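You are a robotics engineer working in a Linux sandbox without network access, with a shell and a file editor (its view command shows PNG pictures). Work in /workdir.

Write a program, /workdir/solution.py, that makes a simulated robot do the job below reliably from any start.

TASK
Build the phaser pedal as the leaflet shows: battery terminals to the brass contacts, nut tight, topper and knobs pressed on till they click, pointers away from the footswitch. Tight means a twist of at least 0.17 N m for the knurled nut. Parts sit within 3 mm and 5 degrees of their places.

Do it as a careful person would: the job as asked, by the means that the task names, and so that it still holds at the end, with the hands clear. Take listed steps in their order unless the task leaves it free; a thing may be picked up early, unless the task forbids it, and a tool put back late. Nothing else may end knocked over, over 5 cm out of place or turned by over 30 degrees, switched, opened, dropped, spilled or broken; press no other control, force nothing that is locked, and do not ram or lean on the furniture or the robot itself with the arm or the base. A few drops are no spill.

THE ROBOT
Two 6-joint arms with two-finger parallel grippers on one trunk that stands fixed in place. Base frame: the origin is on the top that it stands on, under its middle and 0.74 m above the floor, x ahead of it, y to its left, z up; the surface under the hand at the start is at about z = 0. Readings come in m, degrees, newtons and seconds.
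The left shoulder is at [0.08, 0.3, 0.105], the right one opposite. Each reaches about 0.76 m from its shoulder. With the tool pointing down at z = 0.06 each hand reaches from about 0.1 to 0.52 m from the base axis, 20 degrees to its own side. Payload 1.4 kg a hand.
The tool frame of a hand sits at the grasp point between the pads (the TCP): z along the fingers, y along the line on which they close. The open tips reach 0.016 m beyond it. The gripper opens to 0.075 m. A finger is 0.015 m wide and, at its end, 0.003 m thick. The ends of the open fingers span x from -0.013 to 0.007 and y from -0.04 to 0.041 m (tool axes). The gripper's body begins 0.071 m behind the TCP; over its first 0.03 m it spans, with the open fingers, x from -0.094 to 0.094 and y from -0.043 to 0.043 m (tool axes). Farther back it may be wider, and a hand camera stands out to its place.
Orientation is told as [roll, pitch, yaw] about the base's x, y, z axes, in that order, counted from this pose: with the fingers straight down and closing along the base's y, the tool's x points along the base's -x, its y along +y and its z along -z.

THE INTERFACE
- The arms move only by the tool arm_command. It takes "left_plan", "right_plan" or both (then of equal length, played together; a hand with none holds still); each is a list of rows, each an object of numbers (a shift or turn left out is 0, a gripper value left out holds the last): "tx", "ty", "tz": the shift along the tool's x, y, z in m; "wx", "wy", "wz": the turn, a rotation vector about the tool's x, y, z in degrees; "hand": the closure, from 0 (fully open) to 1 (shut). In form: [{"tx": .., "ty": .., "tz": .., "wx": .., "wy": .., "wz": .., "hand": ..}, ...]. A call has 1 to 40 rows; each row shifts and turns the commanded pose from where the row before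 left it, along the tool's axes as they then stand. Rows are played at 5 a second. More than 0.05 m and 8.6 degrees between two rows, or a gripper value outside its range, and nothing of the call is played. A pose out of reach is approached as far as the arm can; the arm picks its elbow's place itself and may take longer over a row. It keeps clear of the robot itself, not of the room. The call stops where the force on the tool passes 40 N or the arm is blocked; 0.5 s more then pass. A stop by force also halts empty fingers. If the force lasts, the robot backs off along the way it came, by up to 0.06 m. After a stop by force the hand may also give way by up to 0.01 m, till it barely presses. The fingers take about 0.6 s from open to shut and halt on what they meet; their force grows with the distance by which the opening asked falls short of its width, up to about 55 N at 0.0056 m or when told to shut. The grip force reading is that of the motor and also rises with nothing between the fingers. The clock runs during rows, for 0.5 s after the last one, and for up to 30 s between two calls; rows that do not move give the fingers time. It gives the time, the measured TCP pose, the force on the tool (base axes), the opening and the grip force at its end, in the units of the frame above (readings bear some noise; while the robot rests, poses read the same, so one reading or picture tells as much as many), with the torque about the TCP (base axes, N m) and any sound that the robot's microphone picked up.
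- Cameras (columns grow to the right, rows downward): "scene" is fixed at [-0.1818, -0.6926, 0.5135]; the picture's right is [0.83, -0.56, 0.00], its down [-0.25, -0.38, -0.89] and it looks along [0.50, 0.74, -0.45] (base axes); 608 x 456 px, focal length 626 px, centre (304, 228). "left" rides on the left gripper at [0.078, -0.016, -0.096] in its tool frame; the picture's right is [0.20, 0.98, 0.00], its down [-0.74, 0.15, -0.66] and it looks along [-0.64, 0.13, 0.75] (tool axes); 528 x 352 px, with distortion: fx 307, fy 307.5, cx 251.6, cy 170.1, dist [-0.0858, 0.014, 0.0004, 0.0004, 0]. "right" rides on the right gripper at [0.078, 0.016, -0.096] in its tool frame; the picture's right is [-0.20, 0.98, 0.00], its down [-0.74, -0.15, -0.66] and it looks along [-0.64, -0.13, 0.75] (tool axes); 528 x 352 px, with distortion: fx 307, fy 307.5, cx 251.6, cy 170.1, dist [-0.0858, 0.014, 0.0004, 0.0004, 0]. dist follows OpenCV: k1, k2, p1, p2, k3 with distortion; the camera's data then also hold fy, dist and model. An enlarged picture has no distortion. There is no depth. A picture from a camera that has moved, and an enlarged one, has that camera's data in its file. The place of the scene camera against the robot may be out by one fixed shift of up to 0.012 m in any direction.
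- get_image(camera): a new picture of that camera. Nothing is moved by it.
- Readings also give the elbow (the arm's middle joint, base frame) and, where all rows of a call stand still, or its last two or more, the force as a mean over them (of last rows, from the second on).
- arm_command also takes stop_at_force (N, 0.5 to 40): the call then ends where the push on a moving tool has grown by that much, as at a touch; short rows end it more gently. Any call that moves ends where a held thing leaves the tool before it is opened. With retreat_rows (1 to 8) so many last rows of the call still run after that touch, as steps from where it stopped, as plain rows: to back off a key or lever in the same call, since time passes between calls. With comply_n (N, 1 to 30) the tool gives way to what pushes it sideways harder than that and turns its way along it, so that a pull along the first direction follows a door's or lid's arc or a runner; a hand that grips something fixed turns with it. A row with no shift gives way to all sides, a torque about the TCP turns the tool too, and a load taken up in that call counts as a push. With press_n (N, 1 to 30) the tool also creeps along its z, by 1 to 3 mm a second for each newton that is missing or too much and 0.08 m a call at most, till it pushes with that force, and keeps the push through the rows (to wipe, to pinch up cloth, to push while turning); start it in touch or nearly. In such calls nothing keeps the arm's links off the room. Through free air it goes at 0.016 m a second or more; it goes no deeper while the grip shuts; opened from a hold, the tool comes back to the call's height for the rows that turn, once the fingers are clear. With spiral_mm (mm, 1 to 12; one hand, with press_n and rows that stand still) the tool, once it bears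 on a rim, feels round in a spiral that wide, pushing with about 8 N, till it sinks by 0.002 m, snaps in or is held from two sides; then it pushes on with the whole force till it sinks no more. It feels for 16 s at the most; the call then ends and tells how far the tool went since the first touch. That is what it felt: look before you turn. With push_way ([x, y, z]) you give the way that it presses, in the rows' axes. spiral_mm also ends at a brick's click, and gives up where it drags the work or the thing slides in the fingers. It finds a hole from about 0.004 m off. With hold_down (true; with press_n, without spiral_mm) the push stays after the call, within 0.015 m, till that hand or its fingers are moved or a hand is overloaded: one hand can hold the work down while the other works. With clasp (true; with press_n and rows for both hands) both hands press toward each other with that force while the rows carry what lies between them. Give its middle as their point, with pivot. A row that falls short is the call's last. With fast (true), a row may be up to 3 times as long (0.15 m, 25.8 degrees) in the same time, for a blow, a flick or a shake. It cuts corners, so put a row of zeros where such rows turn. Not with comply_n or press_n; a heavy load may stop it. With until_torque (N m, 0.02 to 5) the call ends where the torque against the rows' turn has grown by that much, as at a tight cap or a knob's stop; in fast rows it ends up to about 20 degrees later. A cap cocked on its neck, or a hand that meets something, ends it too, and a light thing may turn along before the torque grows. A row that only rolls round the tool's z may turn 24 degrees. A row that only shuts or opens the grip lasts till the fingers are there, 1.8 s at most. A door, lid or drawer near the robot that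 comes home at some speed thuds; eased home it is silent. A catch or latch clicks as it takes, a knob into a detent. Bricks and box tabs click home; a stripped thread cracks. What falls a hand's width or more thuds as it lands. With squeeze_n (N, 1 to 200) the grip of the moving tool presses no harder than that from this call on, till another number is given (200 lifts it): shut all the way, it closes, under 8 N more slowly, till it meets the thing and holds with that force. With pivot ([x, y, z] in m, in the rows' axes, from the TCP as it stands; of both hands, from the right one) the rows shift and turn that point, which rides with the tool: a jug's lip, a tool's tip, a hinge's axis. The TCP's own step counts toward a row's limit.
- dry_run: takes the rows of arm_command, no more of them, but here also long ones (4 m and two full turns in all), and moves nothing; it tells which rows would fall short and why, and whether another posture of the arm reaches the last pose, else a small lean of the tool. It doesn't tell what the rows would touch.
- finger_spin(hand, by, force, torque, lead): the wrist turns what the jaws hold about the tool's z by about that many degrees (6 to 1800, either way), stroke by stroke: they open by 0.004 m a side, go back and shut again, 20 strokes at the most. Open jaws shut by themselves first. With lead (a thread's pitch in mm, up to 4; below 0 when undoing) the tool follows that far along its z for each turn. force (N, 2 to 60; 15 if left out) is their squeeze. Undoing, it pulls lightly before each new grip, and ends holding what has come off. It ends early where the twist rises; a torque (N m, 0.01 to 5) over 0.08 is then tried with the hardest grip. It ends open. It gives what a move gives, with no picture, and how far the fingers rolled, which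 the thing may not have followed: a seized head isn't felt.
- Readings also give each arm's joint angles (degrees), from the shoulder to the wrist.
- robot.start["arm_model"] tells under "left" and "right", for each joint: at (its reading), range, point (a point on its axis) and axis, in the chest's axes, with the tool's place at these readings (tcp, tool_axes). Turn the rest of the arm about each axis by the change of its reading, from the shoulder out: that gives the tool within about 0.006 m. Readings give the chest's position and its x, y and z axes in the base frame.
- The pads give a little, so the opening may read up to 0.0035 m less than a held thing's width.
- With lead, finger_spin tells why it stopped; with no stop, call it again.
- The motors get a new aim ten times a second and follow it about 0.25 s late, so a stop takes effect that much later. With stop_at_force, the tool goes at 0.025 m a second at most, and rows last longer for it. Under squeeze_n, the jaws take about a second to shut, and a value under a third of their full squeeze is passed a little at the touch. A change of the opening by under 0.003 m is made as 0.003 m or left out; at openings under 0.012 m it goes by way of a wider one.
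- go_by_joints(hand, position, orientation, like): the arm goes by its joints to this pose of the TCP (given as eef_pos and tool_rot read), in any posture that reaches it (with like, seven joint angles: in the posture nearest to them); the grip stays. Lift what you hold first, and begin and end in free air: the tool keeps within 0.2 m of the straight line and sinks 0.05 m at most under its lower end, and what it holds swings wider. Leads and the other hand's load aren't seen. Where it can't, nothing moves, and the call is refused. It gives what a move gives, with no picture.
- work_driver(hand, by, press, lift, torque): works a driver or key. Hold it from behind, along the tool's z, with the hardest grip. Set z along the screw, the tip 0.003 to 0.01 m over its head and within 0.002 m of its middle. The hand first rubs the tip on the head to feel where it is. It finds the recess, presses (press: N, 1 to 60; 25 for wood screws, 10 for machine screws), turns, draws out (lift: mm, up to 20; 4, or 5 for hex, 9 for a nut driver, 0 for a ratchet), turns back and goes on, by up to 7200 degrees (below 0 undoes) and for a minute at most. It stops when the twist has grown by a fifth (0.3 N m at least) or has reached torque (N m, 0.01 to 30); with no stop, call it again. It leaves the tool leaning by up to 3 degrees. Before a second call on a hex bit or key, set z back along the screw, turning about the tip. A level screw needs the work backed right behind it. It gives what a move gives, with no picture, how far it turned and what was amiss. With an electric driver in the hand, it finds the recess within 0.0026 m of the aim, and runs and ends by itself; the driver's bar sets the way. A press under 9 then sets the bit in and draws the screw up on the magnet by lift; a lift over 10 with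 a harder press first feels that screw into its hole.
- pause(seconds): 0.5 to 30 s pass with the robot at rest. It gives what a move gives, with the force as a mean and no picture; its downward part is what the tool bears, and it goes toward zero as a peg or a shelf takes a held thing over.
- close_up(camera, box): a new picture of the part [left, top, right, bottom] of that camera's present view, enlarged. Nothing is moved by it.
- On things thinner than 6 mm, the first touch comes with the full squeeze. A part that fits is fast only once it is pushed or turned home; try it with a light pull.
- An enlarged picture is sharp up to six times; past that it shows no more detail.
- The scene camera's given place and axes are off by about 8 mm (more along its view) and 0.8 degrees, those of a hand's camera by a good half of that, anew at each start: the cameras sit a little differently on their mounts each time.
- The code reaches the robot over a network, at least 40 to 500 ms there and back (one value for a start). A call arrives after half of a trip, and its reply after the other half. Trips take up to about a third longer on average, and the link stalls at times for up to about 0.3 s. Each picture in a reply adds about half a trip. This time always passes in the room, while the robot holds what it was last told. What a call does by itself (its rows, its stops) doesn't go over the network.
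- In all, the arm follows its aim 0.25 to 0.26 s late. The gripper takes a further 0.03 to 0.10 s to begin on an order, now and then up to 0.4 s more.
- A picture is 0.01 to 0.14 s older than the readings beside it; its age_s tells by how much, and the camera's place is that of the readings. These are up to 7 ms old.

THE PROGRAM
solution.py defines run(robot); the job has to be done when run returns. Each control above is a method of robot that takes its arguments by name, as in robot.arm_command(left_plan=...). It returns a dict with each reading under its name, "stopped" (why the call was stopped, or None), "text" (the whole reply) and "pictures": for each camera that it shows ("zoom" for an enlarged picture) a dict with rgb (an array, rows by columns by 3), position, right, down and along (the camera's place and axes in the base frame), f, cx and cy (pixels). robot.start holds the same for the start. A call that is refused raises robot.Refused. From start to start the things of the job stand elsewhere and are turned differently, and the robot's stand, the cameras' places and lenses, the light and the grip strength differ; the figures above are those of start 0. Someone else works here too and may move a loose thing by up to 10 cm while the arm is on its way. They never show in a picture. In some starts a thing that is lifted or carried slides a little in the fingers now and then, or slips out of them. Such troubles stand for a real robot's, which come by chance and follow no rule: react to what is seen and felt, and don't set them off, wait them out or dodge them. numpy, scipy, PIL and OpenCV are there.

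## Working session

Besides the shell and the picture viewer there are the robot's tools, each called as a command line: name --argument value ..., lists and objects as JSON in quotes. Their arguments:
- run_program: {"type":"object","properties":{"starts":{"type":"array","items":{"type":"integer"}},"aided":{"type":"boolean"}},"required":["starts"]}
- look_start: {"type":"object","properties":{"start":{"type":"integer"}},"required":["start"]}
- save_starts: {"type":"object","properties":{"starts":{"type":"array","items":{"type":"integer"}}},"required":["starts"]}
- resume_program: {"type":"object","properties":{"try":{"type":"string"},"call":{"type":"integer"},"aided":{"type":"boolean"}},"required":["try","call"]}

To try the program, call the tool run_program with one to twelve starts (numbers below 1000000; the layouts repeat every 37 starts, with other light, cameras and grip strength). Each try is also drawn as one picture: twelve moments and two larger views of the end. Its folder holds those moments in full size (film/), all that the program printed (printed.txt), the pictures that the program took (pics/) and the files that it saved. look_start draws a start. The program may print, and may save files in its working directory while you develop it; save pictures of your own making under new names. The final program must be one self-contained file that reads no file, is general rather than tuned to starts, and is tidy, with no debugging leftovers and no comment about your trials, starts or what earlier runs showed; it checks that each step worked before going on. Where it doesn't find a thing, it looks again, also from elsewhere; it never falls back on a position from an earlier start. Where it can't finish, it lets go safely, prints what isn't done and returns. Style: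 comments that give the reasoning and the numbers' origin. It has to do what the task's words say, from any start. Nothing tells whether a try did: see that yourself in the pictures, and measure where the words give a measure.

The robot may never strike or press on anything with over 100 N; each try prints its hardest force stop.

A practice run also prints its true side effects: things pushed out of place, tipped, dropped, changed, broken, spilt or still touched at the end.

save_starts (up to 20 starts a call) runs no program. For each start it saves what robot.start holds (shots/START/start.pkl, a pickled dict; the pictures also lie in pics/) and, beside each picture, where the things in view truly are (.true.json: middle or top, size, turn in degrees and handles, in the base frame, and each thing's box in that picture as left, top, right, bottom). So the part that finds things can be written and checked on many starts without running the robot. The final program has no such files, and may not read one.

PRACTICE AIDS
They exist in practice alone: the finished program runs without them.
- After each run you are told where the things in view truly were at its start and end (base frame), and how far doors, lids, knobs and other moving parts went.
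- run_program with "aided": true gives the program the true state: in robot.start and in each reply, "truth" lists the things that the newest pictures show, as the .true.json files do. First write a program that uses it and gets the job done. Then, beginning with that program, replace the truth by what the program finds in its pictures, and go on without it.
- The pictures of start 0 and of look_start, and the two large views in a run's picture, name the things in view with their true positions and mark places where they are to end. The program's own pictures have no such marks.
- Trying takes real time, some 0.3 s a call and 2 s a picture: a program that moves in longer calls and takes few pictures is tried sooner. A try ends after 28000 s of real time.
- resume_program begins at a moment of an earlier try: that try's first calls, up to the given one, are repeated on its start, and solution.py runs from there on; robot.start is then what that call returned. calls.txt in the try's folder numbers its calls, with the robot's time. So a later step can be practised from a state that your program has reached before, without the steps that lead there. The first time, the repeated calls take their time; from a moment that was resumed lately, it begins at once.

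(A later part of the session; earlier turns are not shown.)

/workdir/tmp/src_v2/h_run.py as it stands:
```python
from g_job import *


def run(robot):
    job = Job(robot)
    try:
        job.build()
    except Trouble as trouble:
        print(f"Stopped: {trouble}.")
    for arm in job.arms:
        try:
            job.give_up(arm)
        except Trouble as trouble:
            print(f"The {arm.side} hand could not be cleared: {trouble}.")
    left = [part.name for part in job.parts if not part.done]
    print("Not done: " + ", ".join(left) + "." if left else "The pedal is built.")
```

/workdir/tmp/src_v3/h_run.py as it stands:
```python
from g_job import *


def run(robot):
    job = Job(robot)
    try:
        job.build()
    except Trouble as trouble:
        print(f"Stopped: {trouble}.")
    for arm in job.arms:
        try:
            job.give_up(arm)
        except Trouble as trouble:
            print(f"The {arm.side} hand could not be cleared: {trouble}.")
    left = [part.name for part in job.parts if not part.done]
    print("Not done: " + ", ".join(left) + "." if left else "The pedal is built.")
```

```bash
cd /workdir && sed -n 1,300p src/g_job.py
```

```text
from f_eyes import *


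# ---------------------------------------------------------------------------------------------
# The job.
# ---------------------------------------------------------------------------------------------

CROSSING = 88.0     # the finished pedal is 73 mm tall, and after a long move a hand may hang 10 mm low
TRAY = 6.0          # the height of the trays' floors
UP = np.array([0.0, 0.0, 1.0])
CAMERA_BOX = rect(60, 100, -35, 35, -90)    # the front of a hand's camera, in the tool's axes


class Missing(Exception):
    """A thing was not found from any viewpoint, so that another try is of no use."""


@dataclass
class Grip:
    arm: Arm
    tool: np.ndarray        # the tool's pose in the part's axes
    width: float            # of the part between the pads
    spare: float            # by how much the fingers are wider as they come down round it


class Job:
    def __init__(self, robot):
        belief = Belief()
        left, right = self.arms = [Arm(robot, belief, side) for side in ("left", "right")]
        base = self.base = Thing(belief, "base", BASE)
        board = self.board = Thing(belief, "circuit board", BOARD, left, base, pose((BOARD_X, 0, STANDOFF_TOP)))
        self.shell = Thing(belief, "shell", SHELL, right, base, pose((0, 0, PLATE)))
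        self.nut = Thing(belief, "nut", NUT, right, base, pose((FOOTSWITCH_X, 0, PLATE + SHELL_HEIGHT)))
        knobs = [Thing(belief, name, kind, right, board, pose((x - BOARD_X, y, KNOB_FOOT - STANDOFF_TOP)))
                 for name, kind, (x, y) in zip(("black knob", "red knob", "cream knob"),
                                               (BLACK_KNOB, RED_KNOB, CREAM_KNOB), POTS)]
        # In the leaflet's order. Each part is fitted by the arm on whose side its tray stands.
        self.parts = [Thing(belief, "first jack", JACK, left, base, pose((*JACK_SEATS[0], PLATE))),
                      Thing(belief, "second jack", JACK, left, base, pose((*JACK_SEATS[1], PLATE), 180)),
                      Thing(belief, "battery", BATTERY, left, base, pose((*BATTERY_SEAT, PLATE))),
                      board, self.shell, self.nut,
                      Thing(belief, "topper", TOPPER, right, base, pose((FOOTSWITCH_X, 0, TOPPER_FOOT))), *knobs]
        self.eyes = Eyes(belief, self.arms, [base] + self.parts)
        self.turned = 0.0       # how far the nut has been turned down

    def other(self, arm):
        return self.arms[arm is self.arms[0]]

    # -- Getting about ------------------------------------------------------------------------

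    def aloft(self, arm, tool):
        """The pose over this one at which hand and load clear everything, leaning outward if the reach needs it."""
        low = [[0, 0, TIP]] if arm.load is None else apply(arm.load.local, arm.load.kind.shape.corners())
        outward = tool[:3, 3] - arm.points[0]
        axis = np.cross(outward, UP) / norm(outward[:2])
        for lean in range(0, 45, 3):
            high = nudge(tool, np.r_[0, 0, 0, lean * axis])
            high = lifted(high, max(0, CROSSING - apply(high, low)[:, 2].min()))
            if arm.reaches(high, lifted(high, 10)):
                return high
        raise Trouble(f"the {arm.side} hand cannot reach over {tool[:2, 3].round()}")

    def travel(self, arm, tool, opening=None):
        """Goes straight up, then across to the pose over this one."""
        path, over_here = [self.aloft(arm, tool)], self.aloft(arm, arm.pose())
        if arm.pose()[2, 3] < over_here[2, 3] - 8:
            if opening is None:
                path.insert(0, over_here)
            else:
                arm.go(over_here)       # the fingers move only once they are clear
        arm.go(*path, opening=opening)

    def stand_by(self, arm):
        """Stands aside, where its camera sees the pedal from another side, just past the tips of the open fingers.
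        From 430 mm it sees a quarter of a millimetre, and leaves the working hand room to turn."""
        target, eye = self.base.pose()[:3, 3] + 40 * UP, arm.told_mount[:3, 3]
        ray = (np.array([0, 0, TIP + 8]) - eye) / norm(np.array([0, 0, TIP + 8]) - eye)
        way = target[:2] - arm.points[0, :2]
        for distance, pitch, swing, roll in product((430, 380, 340), (-20, -28, -12), (0, 12, -12, 24, -24, 36, -36),
                                                    (0, 20, -20)):
            tool = hand_pose((0, 0, 0), np.degrees(np.arctan2(way[1], way[0])) + swing * arm.sign, pitch)
            tool = tool @ nudge(np.eye(4), np.r_[0, 0, 0, roll * ray])
            tool[:3, 3] = target - apply(tool, eye + distance * ray)
            # It keeps away from its own shoulder and from the mast between the shoulders.
            if (norm(tool[:2, 3] - arm.points[0, :2]) > 110 and norm(tool[:2, 3]) > 140
                    and arm.reaches(tool, lifted(tool, 10))):
                trace(f'  standby {distance} {pitch} {swing} {roll} {tool[:3, 3]}')   #DEV
                if norm(gap(tool, arm.pose())) > 30 or arm.opening < WIDEST - 5:
                    self.travel(arm, tool, WIDEST)
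                return
        trace('NO STANDBY')   #DEV
        self.travel(arm, self.viewpoints(arm)[0], WIDEST)

    # -- Finding things -----------------------------------------------------------------------

    @staticmethod
    def viewpoints(arm):
        """Over the arm's own tray first, then over the middle of the table, then round about."""
        s = arm.sign
        return [hand_pose(place, yaw, -3) for place, yaw in (
            ((180, s * 215, 155), 0), ((200, s * 60 - 30, 145), -s * 50), ((240, s * 200, 145), s * 5),
            ((190, s * 290, 150), -s * 25), ((190, s * 130, 145), s * 25), ((200, s * 10, 135), -s * 10),
            ((290, s * 120, 140), -s * 35), ((170, s * 340, 150), s * 10), ((300, s * 300, 140), -s * 15),
            ((300, s * 200, 145), -s * 100))]

    def look_round(self, arm, wanted):
        """Takes a wide picture, checks the loose things in it and searches it for the wanted ones."""
        picture = arm.picture()
        if arm.load is None:
            self.eyes.see_fingers(arm, picture)
        for thing in self.eyes.things:
            if thing.found and thing.parent is None and self.eyes.see(picture, thing) is False:
                if thing is not self.base and self.eyes.look(arm, thing)[0] is False:
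                    thing.lose()
        missing = [thing for thing in wanted if not (thing.found or self.search(arm, picture, thing))]
        # A small pale part may be lost in the wide view; it is sought again in an enlargement round its neighbours.
        small = [thing for thing in missing if thing.kind.patch < 20 and thing.arm is arm]
        places = np.array([thing.pose()[:3, 3] for thing in self.loose(arm) if thing.found])
        if small and len(places) and picture.inside(picture.project(arm.camera.pose(), places)[0]).all():
            picture = arm.picture(arm.box_round(places, 45))
            for thing in small:
                self.search(arm, picture, thing)

    def search(self, arm, picture, thing):
        """As Eyes.search, but the base is sought as the pedal now looks, with all that has been fitted to it."""
        fitted = [part for part in self.parts if part.parent is thing]
        if not fitted:
            return self.eyes.search(arm, picture, thing)
        shape = Shape().add(BASE.shape, np.eye(4))
        for part in fitted:
            shape.add(part.kind.shape, part.local)
            part.found = False
        thing.kind = replace(BASE, shape=shape)
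        if self.shell in fitted:
            thing.kind = replace(thing.kind, colour=SHELL.colour, patch=SHELL.patch, mark=SHELL.mark + PLATE * UP)
        try:
            return self.eyes.search(arm, picture, thing)
        finally:
            thing.kind = BASE
            for part in fitted:
                part.found = True

    def survey(self):
        """Each hand looks over its tray, then at the base, which ties the two arms' errors together."""
        for arm in self.arms:
            # The leaflet and other things stand close ahead of the hands, so they draw straight back first.
            arm.go(hand_pose((330, arm.sign * 290, 130)), self.viewpoints(arm)[0])
            self.look_round(arm, self.loose(arm))
            arm.go(self.viewpoints(arm)[1])
            self.look_round(arm, [self.base] + self.loose(arm))
            if arm is self.arms[0]:
                arm.go(self.viewpoints(arm)[2])
                self.look_round(arm, [self.base] + self.loose(arm))
        # The jacks are alike. One has to be turned half round, which folds the arm too far close to its shoulder.
        first, second = self.parts[:2]
        shoulder = first.arm.points[0]
        if first.found and second.found and norm(second.pose()[:3, 3] - shoulder) < norm(first.pose()[:3, 3] - shoulder):
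            first.seat, second.seat = second.seat, first.seat

    def loose(self, arm):
        """The parts that an arm has still to fetch; the large ones first, as they may hide the small."""
        return sorted((part for part in self.parts if part.arm is arm and part.parent is None),
                      key=lambda part: -part.kind.patch)

    def find(self, thing, arm):
        """Searches for a thing round where it was last, then from one viewpoint after another."""
        for seeker in (arm, self.other(arm)):
            if not thing.fallen and self.search(seeker, seeker.picture(), thing):
                return
        for seeker in (arm, self.other(arm)):
            self.travel(self.other(seeker), self.viewpoints(self.other(seeker))[0])
            for count, view in enumerate(self.views_of(seeker, thing) + self.viewpoints(seeker)):
                self.travel(seeker, view, WIDEST if seeker.load is None else None)
                self.look_round(seeker, [thing])
                if thing.found:
                    return
                # A part that a few views do not show standing may have been knocked over.
                thing.fallen = thing.fallen or (count > 2 and thing is not self.base)
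        raise Missing(f"the {thing.name} is nowhere to be seen")

    def views_of(self, arm, thing):
        """Tool poses from which the camera looks down on where a thing was, from three sides."""
        if thing.last is None:
            return []
        place = thing.last[:2, 3]
        way = place - arm.points[0, :2]
        views = [hand_pose((*place, 125), np.degrees(np.arctan2(way[1], way[0])) + swing, -8) @ pose((30, 0, 0))
                 for swing in (0, 70, -70)]
        return [view for view in views if arm.clears(lifted(view, 10), view)]

    def watch(self, thing):
        """Both cameras look at a part and at the pedal round its seat. Returns the step from the seat to the part."""
        pedal = [part for part in (self.shell, self.board) if part.done] + [self.base]
        points = np.vstack([thing.corners(), apply(thing.goal(), np.vstack([rect(-35, 35, -30, 30, 0),
                                                                            thing.kind.shape.corners()]))])
        seen = [self.eyes.look(arm, *pedal, thing, round_about=points) for arm in (thing.arm, self.other(thing.arm))]
        trace(f"  watch {thing.name}: miss {thing.miss()} doubt {np.sqrt(np.diag(thing.doubt_from(thing.on)))}")   #DEV
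        if not any(any(each[:-1]) for each in seen):
            self.base.lose()
            raise Trouble("the pedal is no longer where it was")
        if not any(each[-1] for each in seen):
            if thing.arm.load is not thing:
                thing.lose(fallen=True)
            raise Trouble(f"the {thing.name} is not where it should be")
        return thing.miss()

    # -- Picking up ---------------------------------------------------------------------------

    def room_for(self, thing, tool, opening, margin):
        """Whether the open hand can come straight down to this pose without meeting another part."""
        levels = np.vstack([np.linspace(solid[:4], solid[4:], 5) for solid in gripper_shape(opening).solids])
        points = apply(tool, np.linspace(levels, np.roll(levels, 1, 1), 4, endpoint=False).reshape(-1, 3))
        # The leaflet's foot is some 180 mm beyond the pedal's middle, and it leans back by 35 degrees.
        reach = np.vstack([points, apply(tool, CAMERA_BOX)]) @ (1, 0, -0.7)
        if reach.max() > self.base.home[0, 3] + 160:
            return False
        for other in self.eyes.things:
            back = inv(other.pose())
            if other.found and other is not thing and other.kind.shape.hides(
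                    apply(back, tool[:3, 3] + 5000 * UP), apply(back, points), margin).any():
                return False
        return True

    def can_take(self, thing, grip, at):
        """Whether the hand reaches a part at this pose, with a margin to its neighbours like that to the part."""
        tool = at @ grip.tool
        return (grip.arm.reaches(tool, lifted(tool, 35))
                and self.room_for(thing, tool, min(grip.width + grip.spare, WIDEST), grip.spare / 4))

    def grip_for(self, thing):
        """The plainest grip that can take a part where it is and bring it to its seat; None where there is none."""
        kind, arm = thing.kind, thing.arm
        at, goal = thing.pose(), lifted(thing.goal(), kind.rest)
        ways = product(kind.turns, (0,) if kind is NUT else range(-10, 31, 5), (14, 10, 7, 5))
        for turn, lean, spare in sorted(ways, key=lambda way: abs(way[1]) + 0.1 * abs(way[0]) + 150 / way[2]):
            # A leaning finger's corner comes lower than its middle, by up to 7.6 mm times the sine.
            hold = kind.hold + 7.6 * abs(np.sin(np.radians(lean))) * UP
            grip = Grip(arm, hand_pose(hold, turn, -lean) @ pose((0, 0, -TIP)), kind.width, spare)
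            take, leave = at @ grip.tool, goal @ grip.tool
            # The room above the seat is for the look before the part goes in, and for the arm's sag.
            if (tilt_of(at) < 30 and arm.reaches(leave, lifted(leave, kind.entry + 22))
                    and self.can_take(thing, grip, at)
                    and (not kind.snaps or self.room_for(thing, leave, kind.width + 8, spare / 7 - 0.5))
                    and arm.clears(lifted(take, 35), take, lifted(take, -3))):
                trace(f"  grip {thing.name} {turn} {lean} {spare}")   #DEV
                return grip
        return None

    def fetch(self, thing, grip):
        """Goes over a part, makes sure that it and its neighbours are still there, and picks it up."""
        arm, kind = grip.arm, thing.kind
        opening = min(grip.width + grip.spare, WIDEST)
        self.travel(arm, thing.pose() @ grip.tool, opening)
        self.look_round(arm, self.loose(arm))
        if not (thing.found and self.can_take(thing, grip, thing.pose())):
            raise Trouble(f"the {thing.name} or its neighbour is no longer where it was")
        if norm(gap(self.aloft(arm, thing.pose() @ grip.tool), arm.pose())) > 15:
            self.travel(arm, thing.pose() @ grip.tool)
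        # It comes down in stages and looks each time; the fingers pass the part's top only once they are in line.
        for _ in range(8):
            if self.eyes.look(arm, thing)[0] is False:
                thing.lose()
                raise Trouble(f"the {thing.name} is no longer where it was")
            tool = thing.pose() @ grip.tool
            miss = gap(tool, arm.pose())
            aside = abs(arm.pose()[:3, 1] @ miss[:3])
            trace(f"  pick {thing.name}: miss {miss} doubt {np.sqrt(np.diag(thing.doubt_from(arm)))}")   #DEV
            # The tray may keep the fingertips from going as low as they would.
            if norm(miss[:2]) < 1.5 and (abs(miss[2]) < 1.0 or (-6 < miss[2] < 0 and arm.push > 3)):
                break
            above = thing.corners()[:, 2].max() - apply(tool, (0, 0, TIP))[2] + 8
            in_line = -miss[2] < above - 8 or (-miss[2] < above + 8 and aside < max(grip.spare / 2 - 1.5, 1.2))
            arm.go(lifted(tool, 0 if in_line else above), pace=15)
        if abs(miss[2]) > 7:
            raise Trouble(f"the hand does not get down to the {thing.name}")
        arm.stay(opening=0, squeeze_n=kind.squeeze)
        trace(f"  gripped {thing.name}: opening {arm.opening:.1f}")   #DEV
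        if not -4.5 < arm.opening - grip.width < 3:
            arm.stay(opening=opening)
            thing.lose(fallen=True)
            raise Trouble(f"the fingers did not close on the {thing.name}")
        # The jaws shove it to their middle and turn it square to them.
        thing.hand_to(arm, [0.4, 0.4 + aside, 0.3, 1.0, 1.0, 1.5])
        arm.load, arm.load_width = thing, grip.width
        self.eyes.look(arm, thing)
        trace(f"  held {thing.name}: {gap(thing.local, inv(grip.tool))}")   #DEV

    # -- Shifting a part that cannot be fitted from where or how it lies ----------------------

    def clear_places(self, thing):
        """Places on a part's tray, between those at which parts were first seen; the most open first."""
        homes = [part.home[:2, 3] for part in self.parts if part.arm is thing.arm and part.home is not None]
        others = [part.pose() for part in self.eyes.things if part.found and part is not thing]
        # The rails on which the board stood remain in its tray.
        others += [self.board.home] * (self.board.home is not None)
        places = [(a + b) / 2 for a, b in combinations_with_replacement(homes, 2)]
        return sorted(places, key=lambda place: -min(norm(place - at[:2, 3]) for at in others))[:6]

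    def set_downs(self, thing, arm, heading, rest, upright):
        """Poses on its tray for a part that is pinched with this heading and rolled by rest about the pinch."""
```

```bash
cd /workdir && sed -n 300,560p src/g_job.py; cat src/h_run.py
```

```text
        """Poses on its tray for a part that is pinched with this heading and rolled by rest about the pinch."""
        points, middle = np.vstack(thing.kind.shape.solids), thing.kind.shape.corners().mean(0)
        poses = []
        for rank, place in enumerate(self.clear_places(thing)):
            way = place - arm.points[0, :2]
            for turn in range(0, 360, 15):
                at = pose((*place, 0), turn, rest) @ pose(yaw=-heading) @ pose(-middle)
                at = lifted(at, TRAY - apply(at, points)[:, 2].min())
                # Upright, it is to be turned as it was at first. Otherwise the pinch is to point at the shoulder,
                # for then the wrist can lean either way about it.
                off = wrap(turn - heading, thing.kind.period or 15) if upright else \
                    wrap(turn - 90 - np.degrees(np.arctan2(way[1], way[0])), 180)
                poses.append((abs(off) + 10 * rank, at))
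        return [at for _, at in sorted(poses, key=lambda each: each[0])]

    def shift_for(self, thing):
        """A grip and a pose to leave a part in. Leaning 35 degrees one way and then the other, a hand rolls it by 70;
        it topples the rest of the way by itself. So a part that is upside down is first laid on its side."""
        at, ways = thing.pose(), []
        for (heading, middle, width), flip, lean in product(thing.kind.pinches, (0, 180), range(-180, 180, 5)):
            tool = hand_pose(middle, heading + flip, lean)
            take_lean, askew = tilt_of(at @ tool @ DOWN), abs((at @ tool)[2, 1])
            if take_lean > 38:      # any more, and the gripper's body comes too near the table
                continue
            # Let go at less than this roll, a part falls upright; at more, on its side. 10 degrees are for safety.
            length, _, height = np.ptp(apply(pose(yaw=-heading), np.vstack(thing.kind.shape.solids)), axis=0)
            tipping = np.degrees(np.arctan2(length, height))
            for leave_lean in range(-35, 36, 5):
                rest = wrap(leave_lean - lean)
                quarters = int(abs(rest) > tipping) + int(abs(rest) > 180 - tipping)
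                fall = abs(abs(rest) - 90 * quarters)
                if fall < (90 - tipping if quarters == 1 else tipping) - 10 and 90 * quarters < tilt_of(at) + 30:
                    cost = 100 * quarters + fall + 0.7 * max(take_lean, abs(leave_lean)) + 100 * askew
                    ways.append((cost, tool, width, heading + flip, rest, quarters == 0))
        floor = apply(at, np.vstack(thing.kind.shape.solids))[:, 2].min()
        tips = rect(-3.4, 7.6, 0, 0, TIP)
        for _, tool, width, heading, rest, upright in sorted(ways, key=lambda way: way[0]):
            # The fingertips pass the part's middle as far as its floor lets them.
            past = min(5, apply(at @ tool @ pose((0, 0, -TIP)), tips)[:, 2].min() - floor - 1)
            for arm, spare in product((thing.arm, self.other(thing.arm)), (14, 7)):
                grip = Grip(arm, tool @ pose((0, 0, past - TIP)), width, spare)
                if self.can_take(thing, grip, at) and arm.clears(lifted(at @ grip.tool, 35), at @ grip.tool):
                    for leave in self.set_downs(thing, arm, heading, rest, upright):
                        if self.can_take(thing, grip, leave) and arm.clears(leave @ grip.tool):
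                            trace(f"  shift {thing.name} by {arm.side} {heading} rest {rest} past {past:.1f} leans {tilt_of(at @ tool @ DOWN):.0f} {tilt_of(leave @ tool @ DOWN):.0f} to {leave[:3, 3]} y{yaw_of(leave):.0f}")   #DEV
                            return grip, leave
        thing.lose()
        raise Trouble(f"no hand can take the {thing.name} as it lies")

    def shift(self, thing):
        grip, leave = self.shift_for(thing)
        idle = self.other(grip.arm)
        self.travel(idle, self.viewpoints(idle)[0])
        self.fetch(thing, grip)
        self.set_down(grip.arm, leave)

    def set_down(self, arm, at):
        """Leaves the held part at this pose, touching down with a light push. It will be looked for afresh."""
        thing = arm.load
        self.travel(arm, at @ inv(thing.local))
        self.eyes.look(arm, thing)
        arm.go(lifted(at @ inv(thing.local), 6), pace=15)
        arm.press(at @ inv(thing.local), 3, pace=2.5)
        self.let_go(arm, None)
        thing.lose(fallen=True)
        arm.go(self.aloft(arm, arm.pose()))

    # -- Fitting ------------------------------------------------------------------------------

    def holding(self, thing, height):
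        """The tool pose that holds a part this high over its seat."""
        return lifted(thing.goal(), height) @ inv(thing.local)

    def line_up(self, thing):
        """Brings a held part to just over its seat, correcting on the way down so that no joint has to reverse."""
        arm, entry = thing.arm, thing.kind.entry
        for height in (13, 6, 4, 3.5, 3.5, None):
            miss = self.watch(thing)
            # The chamfers of pockets, pins and shafts lead in what is off by a millimetre.
            if height is None or (miss[2] < entry + 7 and norm(miss[:2]) < 0.9):
                return
            arm.go(self.holding(thing, entry + height), pace=15)

    def unsettle(self, thing):
        """After a push, the pedal and the part in the fingers may have given; board and shell have some play, too."""
        for each in (self.base, self.board, self.shell):
            if each is self.base or each.done:
                each.loosen([0.4, 0.4, 0, 0, 0, 0.3])
        thing.loosen([0.3, 0.3, 0.4, 0.7, 0.7, 0.7])

    def insert(self, thing):
        """Lowers a held part into its seat with a light push. Where it lands on a rim it is lifted and aimed anew."""
        arm, kind = thing.arm, thing.kind
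        self.travel(arm, self.holding(thing, kind.entry + 12))
        for _ in range(6):
            self.line_up(thing)
            # In stages of 7 mm, so that a part that is caught meets 3 N more at most.
            stages = int(np.ceil((kind.entry - kind.rest) / 7))
            for height in np.linspace(kind.entry, kind.rest, stages + 1)[1:]:
                arm.run(arm.route([self.holding(thing, height)], 2.5))
                trace(f"  lowered {thing.name} to {height:.1f}: {thing.miss()} F {arm.push}")   #DEV
                if thing.miss()[2] > height + 4:
                    break
            else:
                arm.press(self.holding(thing, kind.rest), 6)
            self.unsettle(thing)
            if self.watch(thing)[2] < kind.rest + 1.5:
                return
            trace(f"{thing.name} caught at {thing.miss()}")   #DEV
            arm.go(self.holding(thing, kind.entry + 10), pace=10)
        raise Trouble(f"the {thing.name} will not go into its seat")

    def snap(self, thing):
        """Presses harder step by step till the part clicks."""
        arm = thing.arm
        arm.heard.clear()
        for force in (12, 16, 19, 22, 25):
            arm.press(self.holding(thing, thing.miss()[2]), force)
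            trace(f"  press {force}: F {arm.push} {thing.miss()} {arm.heard}")   #DEV
            if any("snap" in sound or "click" in sound for sound in arm.heard):
                return self.unsettle(thing)
        raise Trouble(f"the {thing.name} did not click")

    def over_nut(self, heading):
        """The fingertips just above the nut's foot, and so far above the shell that they cannot drag on it."""
        height = max(self.nut.miss()[2] + 1, 5)
        return hand_pose(self.nut.goal()[:3, 3] + (height + TIP) * UP, heading)

    def tighten(self):
        """Turns the nut down, stroke by stroke, till the wrist feels about twice the twist that is asked for."""
        nut, arm = self.nut, self.nut.arm
        if abs(arm.opening - 40) > 3:
            arm.relax(40)
        if norm(gap(self.over_nut(0), arm.pose())[:3]) > 15:
            self.travel(arm, self.over_nut(0), 40)
            self.watch(nut)
            arm.go(lifted(self.over_nut(0), 20), pace=15)
        for _ in range(18):     # 6.4 mm of thread of 1 mm pitch take 11 strokes of 210 degrees
            # The wrist rolls 118 degrees either way from the heading of the arm itself.
            way = nut.pose()[:2, 3] - arm.points[0, :2]
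            middle, heading = np.degrees(np.arctan2(way[1], way[0])), yaw_of(arm.pose())
            swing = [turn for turn in range(-115, 116, 5) if arm.reaches(self.over_nut(middle + turn))]
            if len(swing) < 12:
                raise Trouble("the hand has no room to turn the nut")
            start, sweep = middle + swing[-2], swing[-2] - swing[1]
            arm.roll(self.over_nut(heading), wrap(heading - middle) - swing[-2], 20)
            self.base.loosen([1, 1, 0, 0, 0, 1])
            lift = self.watch(nut)[2]
            if norm(gap(arm.pose(), self.over_nut(start))[:3]) > 2.5:
                arm.go(self.over_nut(start), pace=10)
            arm.stay(opening=0, squeeze_n=200)
            if abs(arm.opening - NUT.width) > 4:
                raise Trouble("the fingers did not close on the nut")
            turned, twists = self.stroke(self.over_nut(start), sweep, lift)
            trace(f"  stroke from {lift:.2f}: {turned:.0f} of {sweep} {np.array(twists)}")   #DEV
            nut.put(self.base, pose(nut.seat[:3, 3] + (lift - turned / 360) * UP, yaw_of(nut.local) - turned),
                    [0.3, 0.3, 0.3, 0.5, 0.5, 4])
            arm.relax(40)
            if len(twists) > 1 and np.mean(twists[-2:]) > 0.27:
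                return
        raise Trouble("the nut does not get tight")

    def stroke(self, begin, sweep, lift):
        """Turns the gripped nut clockwise. Returns how far, and the twists that were read once it began to bind."""
        arm, turned, twists = self.nut.arm, 0.0, []
        # It runs free for six turns, till it is seen on the shell. What surely is free is done in one go.
        free = min(sweep, 5.5 * 360 - self.turned, 360 * (lift - 0.4))
        if free > 30:
            arm.roll(begin, free, 20, 5)
            turned = free
        # The twist rises by 0.02 N m a degree at most. A push of 16 N keeps the pedal from turning along below 0.5 N m.
        while turned < sweep - 5 and len(twists) < 5 and not (len(twists) > 1 and twists[-1] > 0.36):
            step = min(sweep - turned, 20 if arm.twist < 0.12 else 6)
            arm.press(begin @ pose(yaw=turned + step), 16, pace=6)
            turned += step
            trace(f"   turn {turned:.0f} M {arm.twist} F {arm.push} w {arm.opening:.1f}")   #DEV
            if arm.twist > 0.2:
                twists.append(arm.twist)
        self.turned += turned
        return turned, twists

    def let_go(self, arm, parent):
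        """Eases the push and opens the fingers a little."""
        thing, arm.load = arm.load, None
        thing.hand_to(parent, [0.5, 0.5, 1, 1.5, 1.5, 1.5])
        arm.relax(40 if thing is self.nut else min(arm.load_width + 8, WIDEST))

    def seated(self, thing):
        """The task allows 3 mm and 5 degrees. Nut and topper may be turned any way."""
        miss = thing.miss()
        turn = tilt_of(inv(thing.goal()) @ thing.pose()) if thing.kind in (NUT, TOPPER) else norm(miss[3:])
        return norm(miss[:2]) < 2.3 and abs(miss[2]) < 1.5 and turn < 4

    def fit(self, thing):
        """Takes a part from wherever it has got to into its seat, and checks it there with the hand lifted off."""
        arm, kind = thing.arm, thing.kind
        for each in (self.base, thing):
            if not each.found:
                self.find(each, self.other(arm) if arm.load else arm)
        thing.fast = thing.fast and norm(thing.miss()[:2]) < 5
        if thing.parent is None and (thing.fast or (self.seated(thing) and not kind.snaps and kind is not NUT)):
            thing.hand_to(self.base, np.zeros(6))       # it has fallen into its seat, or was only lost from view
        elif not thing.fast:
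            grip = self.grip_for(thing) if arm.load is None else None
            if arm.load is None and grip is None:
                return self.shift(thing)
            self.stand_by(self.other(arm))
            if grip is not None:
                self.fetch(thing, grip)
            self.insert(thing)
            checkpoint(self, "in " + thing.name)   #DEV
            if kind.snaps:
                self.snap(thing)
            thing.fast = kind.snaps or kind is NUT
            self.let_go(arm, self.base)
        self.stand_by(self.other(arm))
        if kind is NUT:
            self.tighten()
        arm.go(self.aloft(arm, arm.pose()))
        self.base.loosen([1, 1, 0, 0, 0, 1])
        self.watch(thing)
        if not self.seated(thing):
            raise Trouble(f"the {thing.name} is not in its seat")
        thing.done = True
        trace(f"done {thing.name} {thing.miss()}")   #DEV
        checkpoint(self, "done " + thing.name)   #DEV

    def give_up(self, arm):
        """Sets a held part down where it was first seen, and lifts the hand clear."""
        if arm.load is not None:
            self.set_down(arm, arm.load.home)
        elif arm.opening < 30:
            arm.relax(30)
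        self.travel(arm, self.viewpoints(arm)[0])

    def build(self):
        self.survey()
        for part in self.parts:
            for _ in range(12):
                try:
                    # A part that did not go in gets a fresh grip, unless it was the pedal that had moved.
                    for arm in self.arms:
                        if arm.load is not None and self.base.found:
                            self.give_up(arm)
                    if not part.done:
                        self.fit(part)
                except Trouble as trouble:
                    print(f"Trying again: {trouble}.")
                    trace(f"  TROUBLE {trouble}")   #DEV
                    checkpoint(self, "trouble " + part.name)   #DEV
            if not (part.done or part.fast):
                return
from g_job import *


def run(robot):
    job = Job(robot)
    try:
        job.build()
    except (Trouble, Missing) as trouble:
        print(f"Stopped: {trouble}.")
    for arm in job.arms:
        try:
            job.give_up(arm)
        except Trouble as trouble:
            print(f"The {arm.side} hand could not be cleared: {trouble}.")
    left = [part.name for part in job.parts if not part.done]
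    print("Not done: " + ", ".join(left) + "." if left else "The pedal is built.")
```

```bash
cd /workdir && cat src/f_eyes.py
```

```text
from d_parts import *
from e_arm import *


# ---------------------------------------------------------------------------------------------
# Seeing: a shape is slid over a picture till it locks on, then fitted in all six freedoms.
# ---------------------------------------------------------------------------------------------

def pixel_rates(picture, camera, at, points):
    """How these points of a thing move in the picture (N x 2 x 6) with each step of its pose."""
    arms = points @ at[:3, :3].T
    local = apply(inv(camera), arms + at[:3, 3])
    slope = np.stack([camera[:3, k] - local[:, k, None] / local[:, 2:] * camera[:3, 2] for k in (0, 1)], 1)
    slope *= picture.f / local[:, 2, None, None]
    return np.concatenate([slope, np.radians(np.cross(arms[:, None], slope))], 2)


class Sighting:
    """One thing in one picture, expected at a pose with a doubt (6 x 6) as the camera sees it."""

    def __init__(self, picture, shape, expected, doubt, screens):
        self.picture, self.shape, self.screens = picture, shape, screens
        self.camera = picture.camera.pose()
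        self.expected, self.doubt, self.at = expected, doubt + 1e-6 * np.eye(6), expected
        self.rough, self.match, self.length, self.whole = -1.0, 0.0, 0.0, 1.0

    def outline(self, spacing=4.0):
        return Outline(self.picture, self.camera, self.shape, self.at, self.screens, spacing)

    def surprise(self):
        step = gap(self.at, self.expected)
        return step @ np.linalg.solve(self.doubt, step)

    def merit(self):
        return self.match - self.surprise() / 400

    def lock(self, most=40):
        """Tries all likely shifts in the picture, for a few likely changes of size and turn."""
        outline = self.outline(5.0)
        if len(outline.points) < 8:
            return self
        some = slice(None, None, 1 + len(outline.points) // 160)
        pixels, weights, normals = outline.pixels[some], outline.weights[some], outline.normals[some]
        rates = pixel_rates(self.picture, self.camera, self.at, outline.points[some])
        shift = rates.mean(0)
        shift_doubt = shift @ self.doubt @ shift.T
        to_step = self.doubt @ shift.T @ np.linalg.inv(shift_doubt)

        # The ways in which the outline may still change once its shift is given, largest first.
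        values, vectors = np.linalg.eigh(self.doubt - to_step @ shift @ self.doubt)
        root = vectors * np.sqrt(np.maximum(values, 0))
        across = np.einsum("nk,nkj->nj", normals, rates) @ root
        _, sizes, ways = np.linalg.svd(across / np.sqrt(len(across)), full_matrices=False)
        # The edge maps forgive 2 pixels, so changes are tried 3 pixels apart.
        grids = [np.arange(-n, n + 1) * 3 / max(size, 1e-6) for size in sizes[:3] for n in [min(int(0.9 * size), 5)]]
        changes = np.stack(np.meshgrid(*grids), -1).reshape(-1, 3)
        changes = changes[np.argsort((changes ** 2).sum(1))[:most]]

        here = shift @ gap(self.at, self.expected)
        reach = np.clip(np.ceil(3.5 * np.sqrt(np.diag(shift_doubt)) / 2), 2, MARGIN).astype(int)
        shifts = 2.0 * np.stack(np.meshgrid(*[np.arange(-n, n + 1) for n in reach]), -1)
        unlikely = np.einsum("...i,ij,...j", shifts + here, np.linalg.inv(shift_doubt), shifts + here)
        maps = self.picture.edge_maps()
        turns = np.round(np.arctan2(normals[:, 1], normals[:, 0]) / np.pi * 8).astype(int) % 8
        self.length = outline.length(self.picture)
        best, share = -np.inf, min(1.0, 2 * self.length / outline.whole) ** 0.5
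        for change in changes:
            step = root @ ways[:3].T @ change
            corners = np.clip(np.round((pixels + rates @ step - 0.5) / 2), 0, self.picture.size // 2 - 1)
            score = np.zeros(unlikely.shape, np.float32)
            for (u, v), turn, weight in zip(corners.astype(int) + MARGIN - reach, turns, weights / weights.sum()):
                score += np.float32(weight) * maps[turn, v:v + len(score), u:u + score.shape[1]]
            # A tenth more of the outline on edges outweighs a pose that is three deviations off.
            score = score * share - (unlikely + change @ change) / 90
            spot = np.unravel_index(score.argmax(), score.shape)
            if score[spot] > best:
                best, best_step = score[spot], step + to_step @ shifts[spot]
        self.rough, self.at = float(best), nudge(self.at, best_step)
        return self

    def fit(self, spreads=(2.5, 1.5, 1.0)):
        """Draws the outline onto the nearest edges, heeding nearer ones (pixels) each round."""
        picture, firmness = self.picture, np.linalg.inv(self.doubt)
        for spread in spreads:
            outline = self.outline()
            if len(outline.points) < 8:
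                self.match = self.length = 0.0
                return self
            scale = outline.depth / picture.f       # millimetres a pixel
            spread = np.maximum(spread, 0.15 / scale)
            outline.find_edges(picture, int(np.ceil(2.5 * spread.max())))
            # An edge is good to a third of a pixel and a tenth of a millimetre, and errs alike along 5 mm.
            worth = np.minimum(4 * scale / 5, 1) / (0.35 ** 2 + (0.1 / scale) ** 2)
            for _ in range(4):
                miss, weight = outline.match(picture.project(self.camera, apply(self.at, outline.points))[0], spread)
                rates = np.einsum("nk,nkj->nj", outline.normals,
                                  pixel_rates(picture, self.camera, self.at, outline.points))
                self.sureness = rates.T @ (rates * (weight * worth)[:, None])
                pull = rates.T @ (weight * worth * miss) + firmness @ gap(self.expected, self.at)
                self.at = nudge(self.at, np.linalg.solve(self.sureness + firmness, pull))
        self.match = weight.sum() / outline.weights.sum()       # the share of the outline that lies on edges
        self.length, self.whole = outline.length(picture), outline.whole
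        return self


class Thing(Frame):
    """A part of the kit. It rides on nothing, on a hand or on the pedal's base."""

    def __init__(self, belief, name, kind, arm=None, on=None, seat=None):
        super().__init__(belief, None, np.eye(4), np.ones(6))
        self.name, self.kind, self.arm = name, kind, arm
        self.on, self.seat = on, seat       # the part that takes it, and its pose there
        self.found = self.fast = self.done = False      # fast: clicked on or on its thread, not to be lifted again
        self.fallen = False                 # whether it may lie any way up
        self.home = self.last = None        # where it was first seen, and where it was when it was lost

    def goal(self):
        return self.on.pose() @ self.seat

    def corners(self):
        return apply(self.pose(), self.kind.shape.corners())

    def miss(self):
        """The step from its seat to where it is, in the axes of the part that takes it."""
        return gap(inv(self.on.pose()) @ self.pose(), self.seat)

    def lose(self, fallen=False):
        self.hand_to(None, np.ones(6))
        self.found, self.fallen, self.last = False, self.fallen or fallen, self.pose()

    def play(self):
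        """How far it may have moved unseen: shoved over the table, slid along the fingers, or settled in its seat."""
        if self.parent is None:
            return np.array([5, 5, 0, 0, 0, 4])
        return np.array([1.2, 0.4, 4, 1.5, 4, 1.5] if isinstance(self.parent, Arm) else [1.5, 1.5, 2.5, 4, 4, 4])

    def stand(self, at, spread, turn_spread):
        """Starts afresh, upright at about this place and heading: on its tray, or perhaps on the table."""
        height, height_spread = self.kind.stands
        self.put(None, pose((*at[:2, 3], height), yaw_of(at)), [spread, spread, height_spread, 0.15, 0.15, turn_spread])


CUBE = np.array(list(product(np.linspace(-1, 1, 5), repeat=3)))


def likeness(logs, colour):
    """From 0 to 1, how like a colour these are. The spreads cover colour casts, and shadows in brightness."""
    values = np.stack([logs[..., 0] - logs[..., 1], logs[..., 2] - logs[..., 1], logs[..., 1]], -1)
    off = (values[..., None, :] - np.reshape(colour, (-1, 3))) / (0.13, 0.17, 0.45)
    return np.exp(-0.5 * (off ** 2).sum(-1).min(-1)).astype(np.float32)


class Eyes:
    """Finds things in the hand cameras' pictures and keeps the belief up to date with them."""

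    GOOD_MATCH = 0.58       # a right fit has 0.7 to 0.85 of its outline on edges, a wrong one 0.2 to 0.5

    def __init__(self, belief, arms, things):
        self.belief, self.arms, self.things = belief, arms, things

    def screens(self, thing):
        """All that may hide a thing. The fingers are taken a little larger, as their shape is known less well."""
        return [(gripper_shape(arm.span()), arm.pose(), 0.8) for arm in self.arms] + \
               [(other.kind.shape, other.pose(), 0.15) for other in self.things if other.found and other is not thing]

    def learn(self, frame, camera, sighting, trust=1.0):
        """Hands a fit to the belief. A distance that is told from a size is no better than that size: 0.1 mm."""
        ray = sighting.at[:3, 3] - sighting.camera[:3, 3]
        flaws = np.diag([0.03, 0.03, 0.03, 0.1, 0.1, 0.1]) ** 2
        flaws[:3, :3] += np.outer(ray, ray) * (0.001 + 0.1 / np.ptp(sighting.shape.corners(), axis=0).max()) ** 2
        firmness = np.linalg.inv(sighting.doubt)
        soften = trust * np.linalg.inv(np.eye(6) + sighting.sureness @ flaws)
        pull = (sighting.sureness + firmness) @ gap(sighting.at, sighting.expected)
        sureness = soften @ sighting.sureness
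        seen = inv(sighting.camera) @ nudge(sighting.expected, np.linalg.solve(sureness + firmness, soften @ pull))
        self.belief.learn(frame.rates_from(camera), sureness, lambda: gap(camera.pose() @ seen, frame.pose()))

    def see_fingers(self, arm, picture):
        """The empty fingers show how the camera sits on its hand."""
        sighting = Sighting(picture, gripper_shape(arm.opening), arm.pose(), arm.doubt_from(arm.camera), [])
        if sighting.lock().fit().match > self.GOOD_MATCH:
            self.learn(arm, arm.camera, sighting, trust=0.1)
        trace(f"   fingers {arm.side} {sighting.match:.2f} s{sighting.surprise():.0f} {gap(arm.camera.local, arm.told_mount)}")  #DEV

    def sight(self, picture, thing, moved=(0,) * 6):
        """Fits a thing where it is believed to be, give or take what it may have moved on its parent.
        None where too little of that place is in view."""
        rates = thing.rates()[:, thing.slot] * moved
        doubt = thing.doubt_from(picture.camera) + rates @ rates.T
        sighting = Sighting(picture, thing.kind.shape, thing.pose(), doubt, self.screens(thing))
        outline = sighting.outline()
        # A small piece will do to follow a thing, but could lock on to something else from farther off.
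        vague = np.sqrt(np.trace(doubt[:3, :3])) > 5
        if outline.length(picture) < max(30, (0.4 if vague else 0.08) * outline.whole):
            return None
        if vague:
            sighting.lock()
        return sighting.lock().fit()

    def see(self, picture, thing):
        """Whether the picture shows a thing about where it is believed to be; None where it cannot tell."""
        sighting = self.sight(picture, thing)
        if sighting is None:
            return None
        # Some edges still match when a thing has been shoved or has slid, so a middling fit has to stand a contest.
        if sighting.merit() < 0.72:
            rival = self.sight(picture, thing, thing.play())
            if rival: trace(f"     rival {thing.name} {sighting.match:.2f} s{sighting.surprise():.0f} -> {rival.match:.2f} s{rival.surprise():.0f} len {rival.length:.0f} d{gap(rival.at, rival.expected)}{' SWITCH' if rival.merit() > max(sighting.merit() + 0.09, self.GOOD_MATCH + 0.04) else ''}")  #DEV
            if rival and rival.merit() > max(sighting.merit() + 0.09, self.GOOD_MATCH + 0.04):
                thing.loosen(thing.play())
                sighting = rival
        good = bool(sighting.match > self.GOOD_MATCH and sighting.surprise() < 60)
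        trace(f"   see {thing.name} {picture.camera.parent.side[0]}{picture.number} {sighting.rough:.2f}/{sighting.match:.2f} s{sighting.surprise():.0f} len {sighting.length:.0f} d{gap(sighting.at, sighting.expected)}{'' if good else ' FAILED'}", picture, sighting)  #DEV
        if good:
            self.learn(thing, picture.camera, sighting)
        return good

    def look(self, arm, *things, round_about=None):
        """Takes a picture, enlarged on some points or else on the first thing, and follows the things in it."""
        if round_about is None:
            round_about = things[0].corners()
        margin = 6 + 2 * np.sqrt(np.trace(things[0].doubt_from(arm.camera)[:3, :3]))
        picture = arm.picture(arm.box_round(round_about, margin))
        return [self.see(picture, thing) for thing in things]

    def colour_map(self, picture, thing):
        """For every other pixel: where a thing would be that shows there, how like its colour the pixel is,
        and how many such pixels make a millimetre. What is out of reach or behind a hand does not count."""
        kind, camera = thing.kind, picture.camera.pose()
        pixels = np.stack(np.meshgrid(*[np.arange(0, n, 2) for n in picture.size]), -1)
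        rays = np.dstack([(pixels - picture.centre) / picture.f, np.ones(pixels.shape[:2])]) @ camera[:3, :3].T
        depth = (kind.stands[0] + kind.mark[2] - camera[2, 3]) / np.minimum(rays[..., 2], -1e-3)
        places = camera[:3, 3] + rays * depth[..., None]
        free = (places[..., 0] > 80) & (places[..., 0] < 480) & (np.abs(places[..., 1]) < 430)
        for shape, at, _ in self.screens(thing)[:len(self.arms)]:
            free[free] = ~shape.hides(apply(inv(at), camera[:3, 3]), apply(inv(at), places[free]), 1.0)
        scale = picture.f / np.median(depth[free]) / 2 if free.any() else 1.0
        return places, likeness(picture.log[::2, ::2], kind.colour) * free, scale

    def spots(self, thing, places, like, wide):
        """The places, likeliest first, of patches of a thing's colour that are about so many pixels wide."""
        score = cv2.GaussianBlur(like, (0, 0), wide / 4) - 0.7 * cv2.GaussianBlur(like, (0, 0), wide)
        # Round things are quick to try, and a cream knob on its pale tray stands out little.
        for _ in range(6 if thing.kind.period else 25):
            spot = np.unravel_index(score.argmax(), score.shape)
            if score[spot] < 0.07:
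                return
            cv2.circle(score, spot[::-1], int(wide), 0, -1)
            if not any(other.found and other is not thing and norm(other.pose()[:2, 3] - places[spot][:2]) < 12
                       for other in self.things):
                yield places[spot]

    @staticmethod
    def colours(sighting, at, points):
        """The picture's logarithms at these points of a thing that lies at this pose."""
        return sample(sighting.picture.log, sighting.picture.project(sighting.camera, apply(at, points))[0])

    def pointer_turn(self, kind, sighting):
        """By how much a knob's pointer is turned from its fitted pose; None where no such pointer shows."""
        points = np.stack([ring(0, 0, 17, radius, 120) for radius in (2.5, 3.5, 4.5, 5.5)])
        light = self.colours(sighting, sighting.at, points)[..., 1].mean(0)
        contrast = kind.pointer * (light - np.median(light))
        if contrast.max() < 0.2 or contrast.max() < -1.5 * contrast.min():
            return None
        weights = np.maximum(contrast - contrast.max() / 2, 0)
        return pose(yaw=np.degrees(np.angle(weights @ np.exp(2j * np.pi * np.arange(120) / 120))))

    def dark_turn(self, kind, sighting, red):
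        """The half turn of a box-like part that puts its dark places where the picture is darker than this red.
        None where the sides that are in view leave that open."""
        middle, eye = kind.shape.corners().mean(0), sighting.camera[:3, 3]
        turns = [pose(middle) @ np.diag([x, y, x * y, 1]) @ pose(-middle) for x in (1, -1) for y in (1, -1)]
        scores = []
        for turn in turns:
            at = sighting.at @ turn
            places = apply(at, kind.dark)
            shown = sighting.picture.inside(sighting.picture.project(sighting.camera, places)[0])
            # A face that is seen at a glancing angle tells nothing.
            shown &= ~kind.shape.hides(apply(inv(at), eye), apply(inv(at), places + 3 * unit(eye - places)), 0.5)
            for shape, other, _ in sighting.screens:
                shown &= ~shape.hides(apply(inv(other), eye), apply(inv(other), places), 2.0)
            reds = np.median(self.colours(sighting, at, np.array(kind.dark)[:, None] + CUBE * 1.5)[..., 0], axis=1)
            scores.append(np.where(reds < red - 0.3, 1, -1)[shown].sum())
        trace(f"       dark {scores}", level=3)  #DEV
        return turns[np.argmax(scores)] if max(scores) > max(sorted(scores)[-2], 0) else None

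    def identify(self, kind, sighting, share):
        """Whether a fitted thing has its colour over some share, and its marks; these turn the fit the right way."""
        patch = self.colours(sighting, sighting.at, kind.mark + CUBE * kind.patch / 3)
        like = likeness(patch, kind.colour)
        trace(f"       colour {np.quantile(like, [0.75, 0.85, 0.95])} {np.median(patch[np.argsort(-like)[:20]] @ np.array([[1, 0, 0], [-1, -1, 1], [0, 1, 0]]), 0)}", level=3)  #DEV
        turn = np.eye(4)
        if kind.dark:
            turn = self.dark_turn(kind, sighting, np.average(patch[:, 0], weights=like + 1e-9))
        elif kind.pointer and sighting.at[:3, 2] @ unit(sighting.camera[:3, 3] - sighting.at[:3, 3]) > 0.3:
            turn = self.pointer_turn(kind, sighting)
        if turn is None or np.quantile(like, 1 - share) < 0.25:
            return False
        if not np.allclose(turn, np.eye(4)):
            sighting.at = sighting.expected = sighting.at @ turn
            sighting.fit()
        return True

    def guesses(self, picture, thing):
        """Fits of a thing, standing upright and turned any way, at the spots of its colour; the best first."""
        kind, screens, fits = thing.kind, self.screens(thing), []
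        places, like, scale = self.colour_map(picture, thing)
        for place in self.spots(thing, places, like, kind.patch * scale):
            tries = []
            for turn in np.arange(0, kind.period, 12) if kind.period else [0]:
                at = pose(place, turn) @ pose(-np.array(kind.mark))
                thing.stand(at, kind.patch / 3, 4)
                doubt = thing.doubt_from(picture.camera)
                tries.append(Sighting(picture, kind.shape, thing.pose(), doubt, screens).lock(most=9))
            # A part that is nearly alike when turned gives several peaks; each of them gets a fit.
            rough = np.array([sighting.rough for sighting in tries])
            fits += [tries[k] for k in np.nonzero(rough >= np.maximum(np.roll(rough, 1), np.roll(rough, -1)))[0]]
        good = []
        for sighting in sorted(fits, key=lambda s: -s.rough)[:7 if kind.period else 12]:
            sighting.lock().fit()
            known = self.identify(kind, sighting, 0.15)
            trace(f"     try {thing.name} {sighting.rough:.2f}/{sighting.match:.2f} {sighting.length / sighting.whole:.2f} {known} {sighting.at[:3, 3]} {yaw_of(sighting.at):.0f}", level=2)  #DEV
            if (known and sighting.match > self.GOOD_MATCH and sighting.length > 0.7 * sighting.whole
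                    and tilt_of(sighting.at) < 20):
                good.append(sighting)
        return sorted(good, key=lambda s: -s.match - s.rough)

    def search(self, arm, picture, thing):
        """Looks for a thing anywhere in a picture. What seems to be it is made sure of in an enlargement."""
        thing.found, tried = False, []
        if thing.fallen:
            return self.search_fallen(arm, picture, thing)
        for guess in self.guesses(picture, thing):
            if len(tried) > 1 or any(norm(guess.at[:2, 3] - place) < 15 for place in tried):
                continue
            tried.append(guess.at[:2, 3])
            near = arm.picture(arm.box_round(apply(guess.at, thing.kind.shape.corners()), 12))
            for best in self.guesses(near, thing)[:1]:
                if best.match > self.GOOD_MATCH + 0.05 and best.rough > 0.25:
                    best.at = best.at @ pose(yaw=wrap(yaw_of(best.at), thing.kind.period or 360) - yaw_of(best.at))
                    thing.stand(best.at, 50, 10)
                    best.expected, best.doubt = thing.pose(), thing.doubt_from(arm.camera)
                    self.learn(thing, arm.camera, best.fit((1.5, 1.0)))
                    trace(f"   found {thing.name} {arm.side[0]}{near.number} {best.rough:.2f}/{best.match:.2f} at {thing.pose()[:3, 3]} {yaw_of(thing.pose()):.1f}", near, best)  #DEV
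                    thing.found = True
                    thing.home = thing.pose() if thing.home is None else thing.home
                    return True
        return False

    def floors(self, eye, ray):
        """The heights of what a thing seen along this ray may lie on: table, tray or base plate, or the shell's top."""
        heights = [5.0]
        for other in self.things:
            if other.found and other.kind is SHELL:
                top = other.pose()[2, 3] + SHELL_HEIGHT
                x, y, _ = apply(inv(other.pose()), eye + ray * (top + 8 - eye[2]) / ray[2])
                heights += [top] * bool(abs(x) < 80 and abs(y) < 37)
        return heights

    def fallen_guesses(self, picture, thing, place):
        """Fits of a thing that lies any way up on the line of sight to a place; the best first."""
        kind, screens, eye = thing.kind, self.screens(thing), picture.camera.pose()[:3, 3]
        points, ray = np.vstack(kind.shape.solids), place - eye
        tries = []
        for floor, tilt, spin, turn in product(self.floors(eye, ray), kind.tilts, range(0, 360, 45), range(0, 360, 15)):
            # It may lean any way on something, but it lies on one of its four sides. Many ways look alike.
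            if ((spin % 90 and tilt > 30) or (spin and (tilt % 180 == 0 or kind.period < 360))
                    or (turn and tilt % 180 == 0 and not kind.period)):
                continue
            at = pose(yaw=turn, pitch=tilt) @ pose(yaw=spin) @ pose(-np.array(kind.mark))
            at[:3, 3] += eye + ray * (floor - apply(at, points)[:, 2].min() - eye[2]) / ray[2]
            doubt = np.diag(np.square([kind.patch / 3, kind.patch / 3, 3 + kind.patch / 8, 8, 8, 6]))
            tries.append(Sighting(picture, kind.shape, at, doubt, screens).lock(most=3))
        good = []
        # Seen edge-on, a part has a short outline, which matches by chance more easily.
        for sighting in sorted(tries, key=lambda s: -s.rough * s.length ** 0.5)[:25]:
            sighting.expected = sighting.at
            sighting.lock().fit((4.0, 2.5, 1.5, 1.0))
            known = tilt_of(sighting.at) < max(kind.tilts) + 25 and self.identify(kind, sighting, 0.06)
            trace(f"     fallen {thing.name} {sighting.rough:.2f}/{sighting.match:.2f} {sighting.length:.0f} {sighting.length / sighting.whole:.2f} {known} {sighting.at[:3, 3]} t{tilt_of(sighting.at):.0f} y{yaw_of(sighting.at):.0f}", level=2)  #DEV
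            if known and sighting.match > self.GOOD_MATCH + 0.08 and sighting.length > 0.5 * sighting.whole:
                good.append(sighting)
        return sorted(good, key=lambda s: (0.5 - s.match) * s.length)

    def blobs(self, picture, thing, reach):
        """The middles of the patches of a thing's colour, whatever their shape; the nearest to where it fell first."""
        places, like, scale = self.colour_map(picture, thing)
        blobs = []
        for place in self.spots(thing, places, like, min(thing.kind.patch, 20) * scale):
            for _ in range(4):
                weights = like ** 2 * (np.linalg.norm(places - place, axis=2) < 1.2 * reach)
                place = np.tensordot(weights, places, 2) / (weights.sum() + 1e-9)
            if all(norm(place - other) > reach / 2 for other in blobs):
                blobs.append(place)
        if thing.last is None:
            return blobs
        # What falls on a tray bounces a few centimetres, and someone may move it by ten.
        ways = {norm(place[:2] - thing.last[:2, 3]): place for place in blobs}
        return [ways[way] for way in sorted(ways) if way < 250]

    def search_fallen(self, arm, picture, thing):
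        """Looks closely at the likeliest patches for a thing that may lie any way up."""
        reach = np.ptp(thing.kind.shape.corners(), axis=0).max() / 2
        for place in self.blobs(picture, thing, reach)[:2 if thing.kind.period else 4]:
            near = arm.picture(arm.box_round(place[None], reach + 18))
            for best in self.fallen_guesses(near, thing, place)[:1]:
                thing.put(None, best.at, [50, 50, 10, 10, 10, 10])
                best.expected, best.doubt = thing.pose(), thing.doubt_from(arm.camera)
                self.learn(thing, arm.camera, best.fit((1.5, 1.0)))
                trace(f"   found fallen {thing.name} {arm.side[0]}{near.number} {best.rough:.2f}/{best.match:.2f} at {thing.pose()[:3, 3]} t{tilt_of(thing.pose()):.0f} y{yaw_of(thing.pose()):.1f}", near, best)  #DEV
                thing.found = True
                return True
        return False
```

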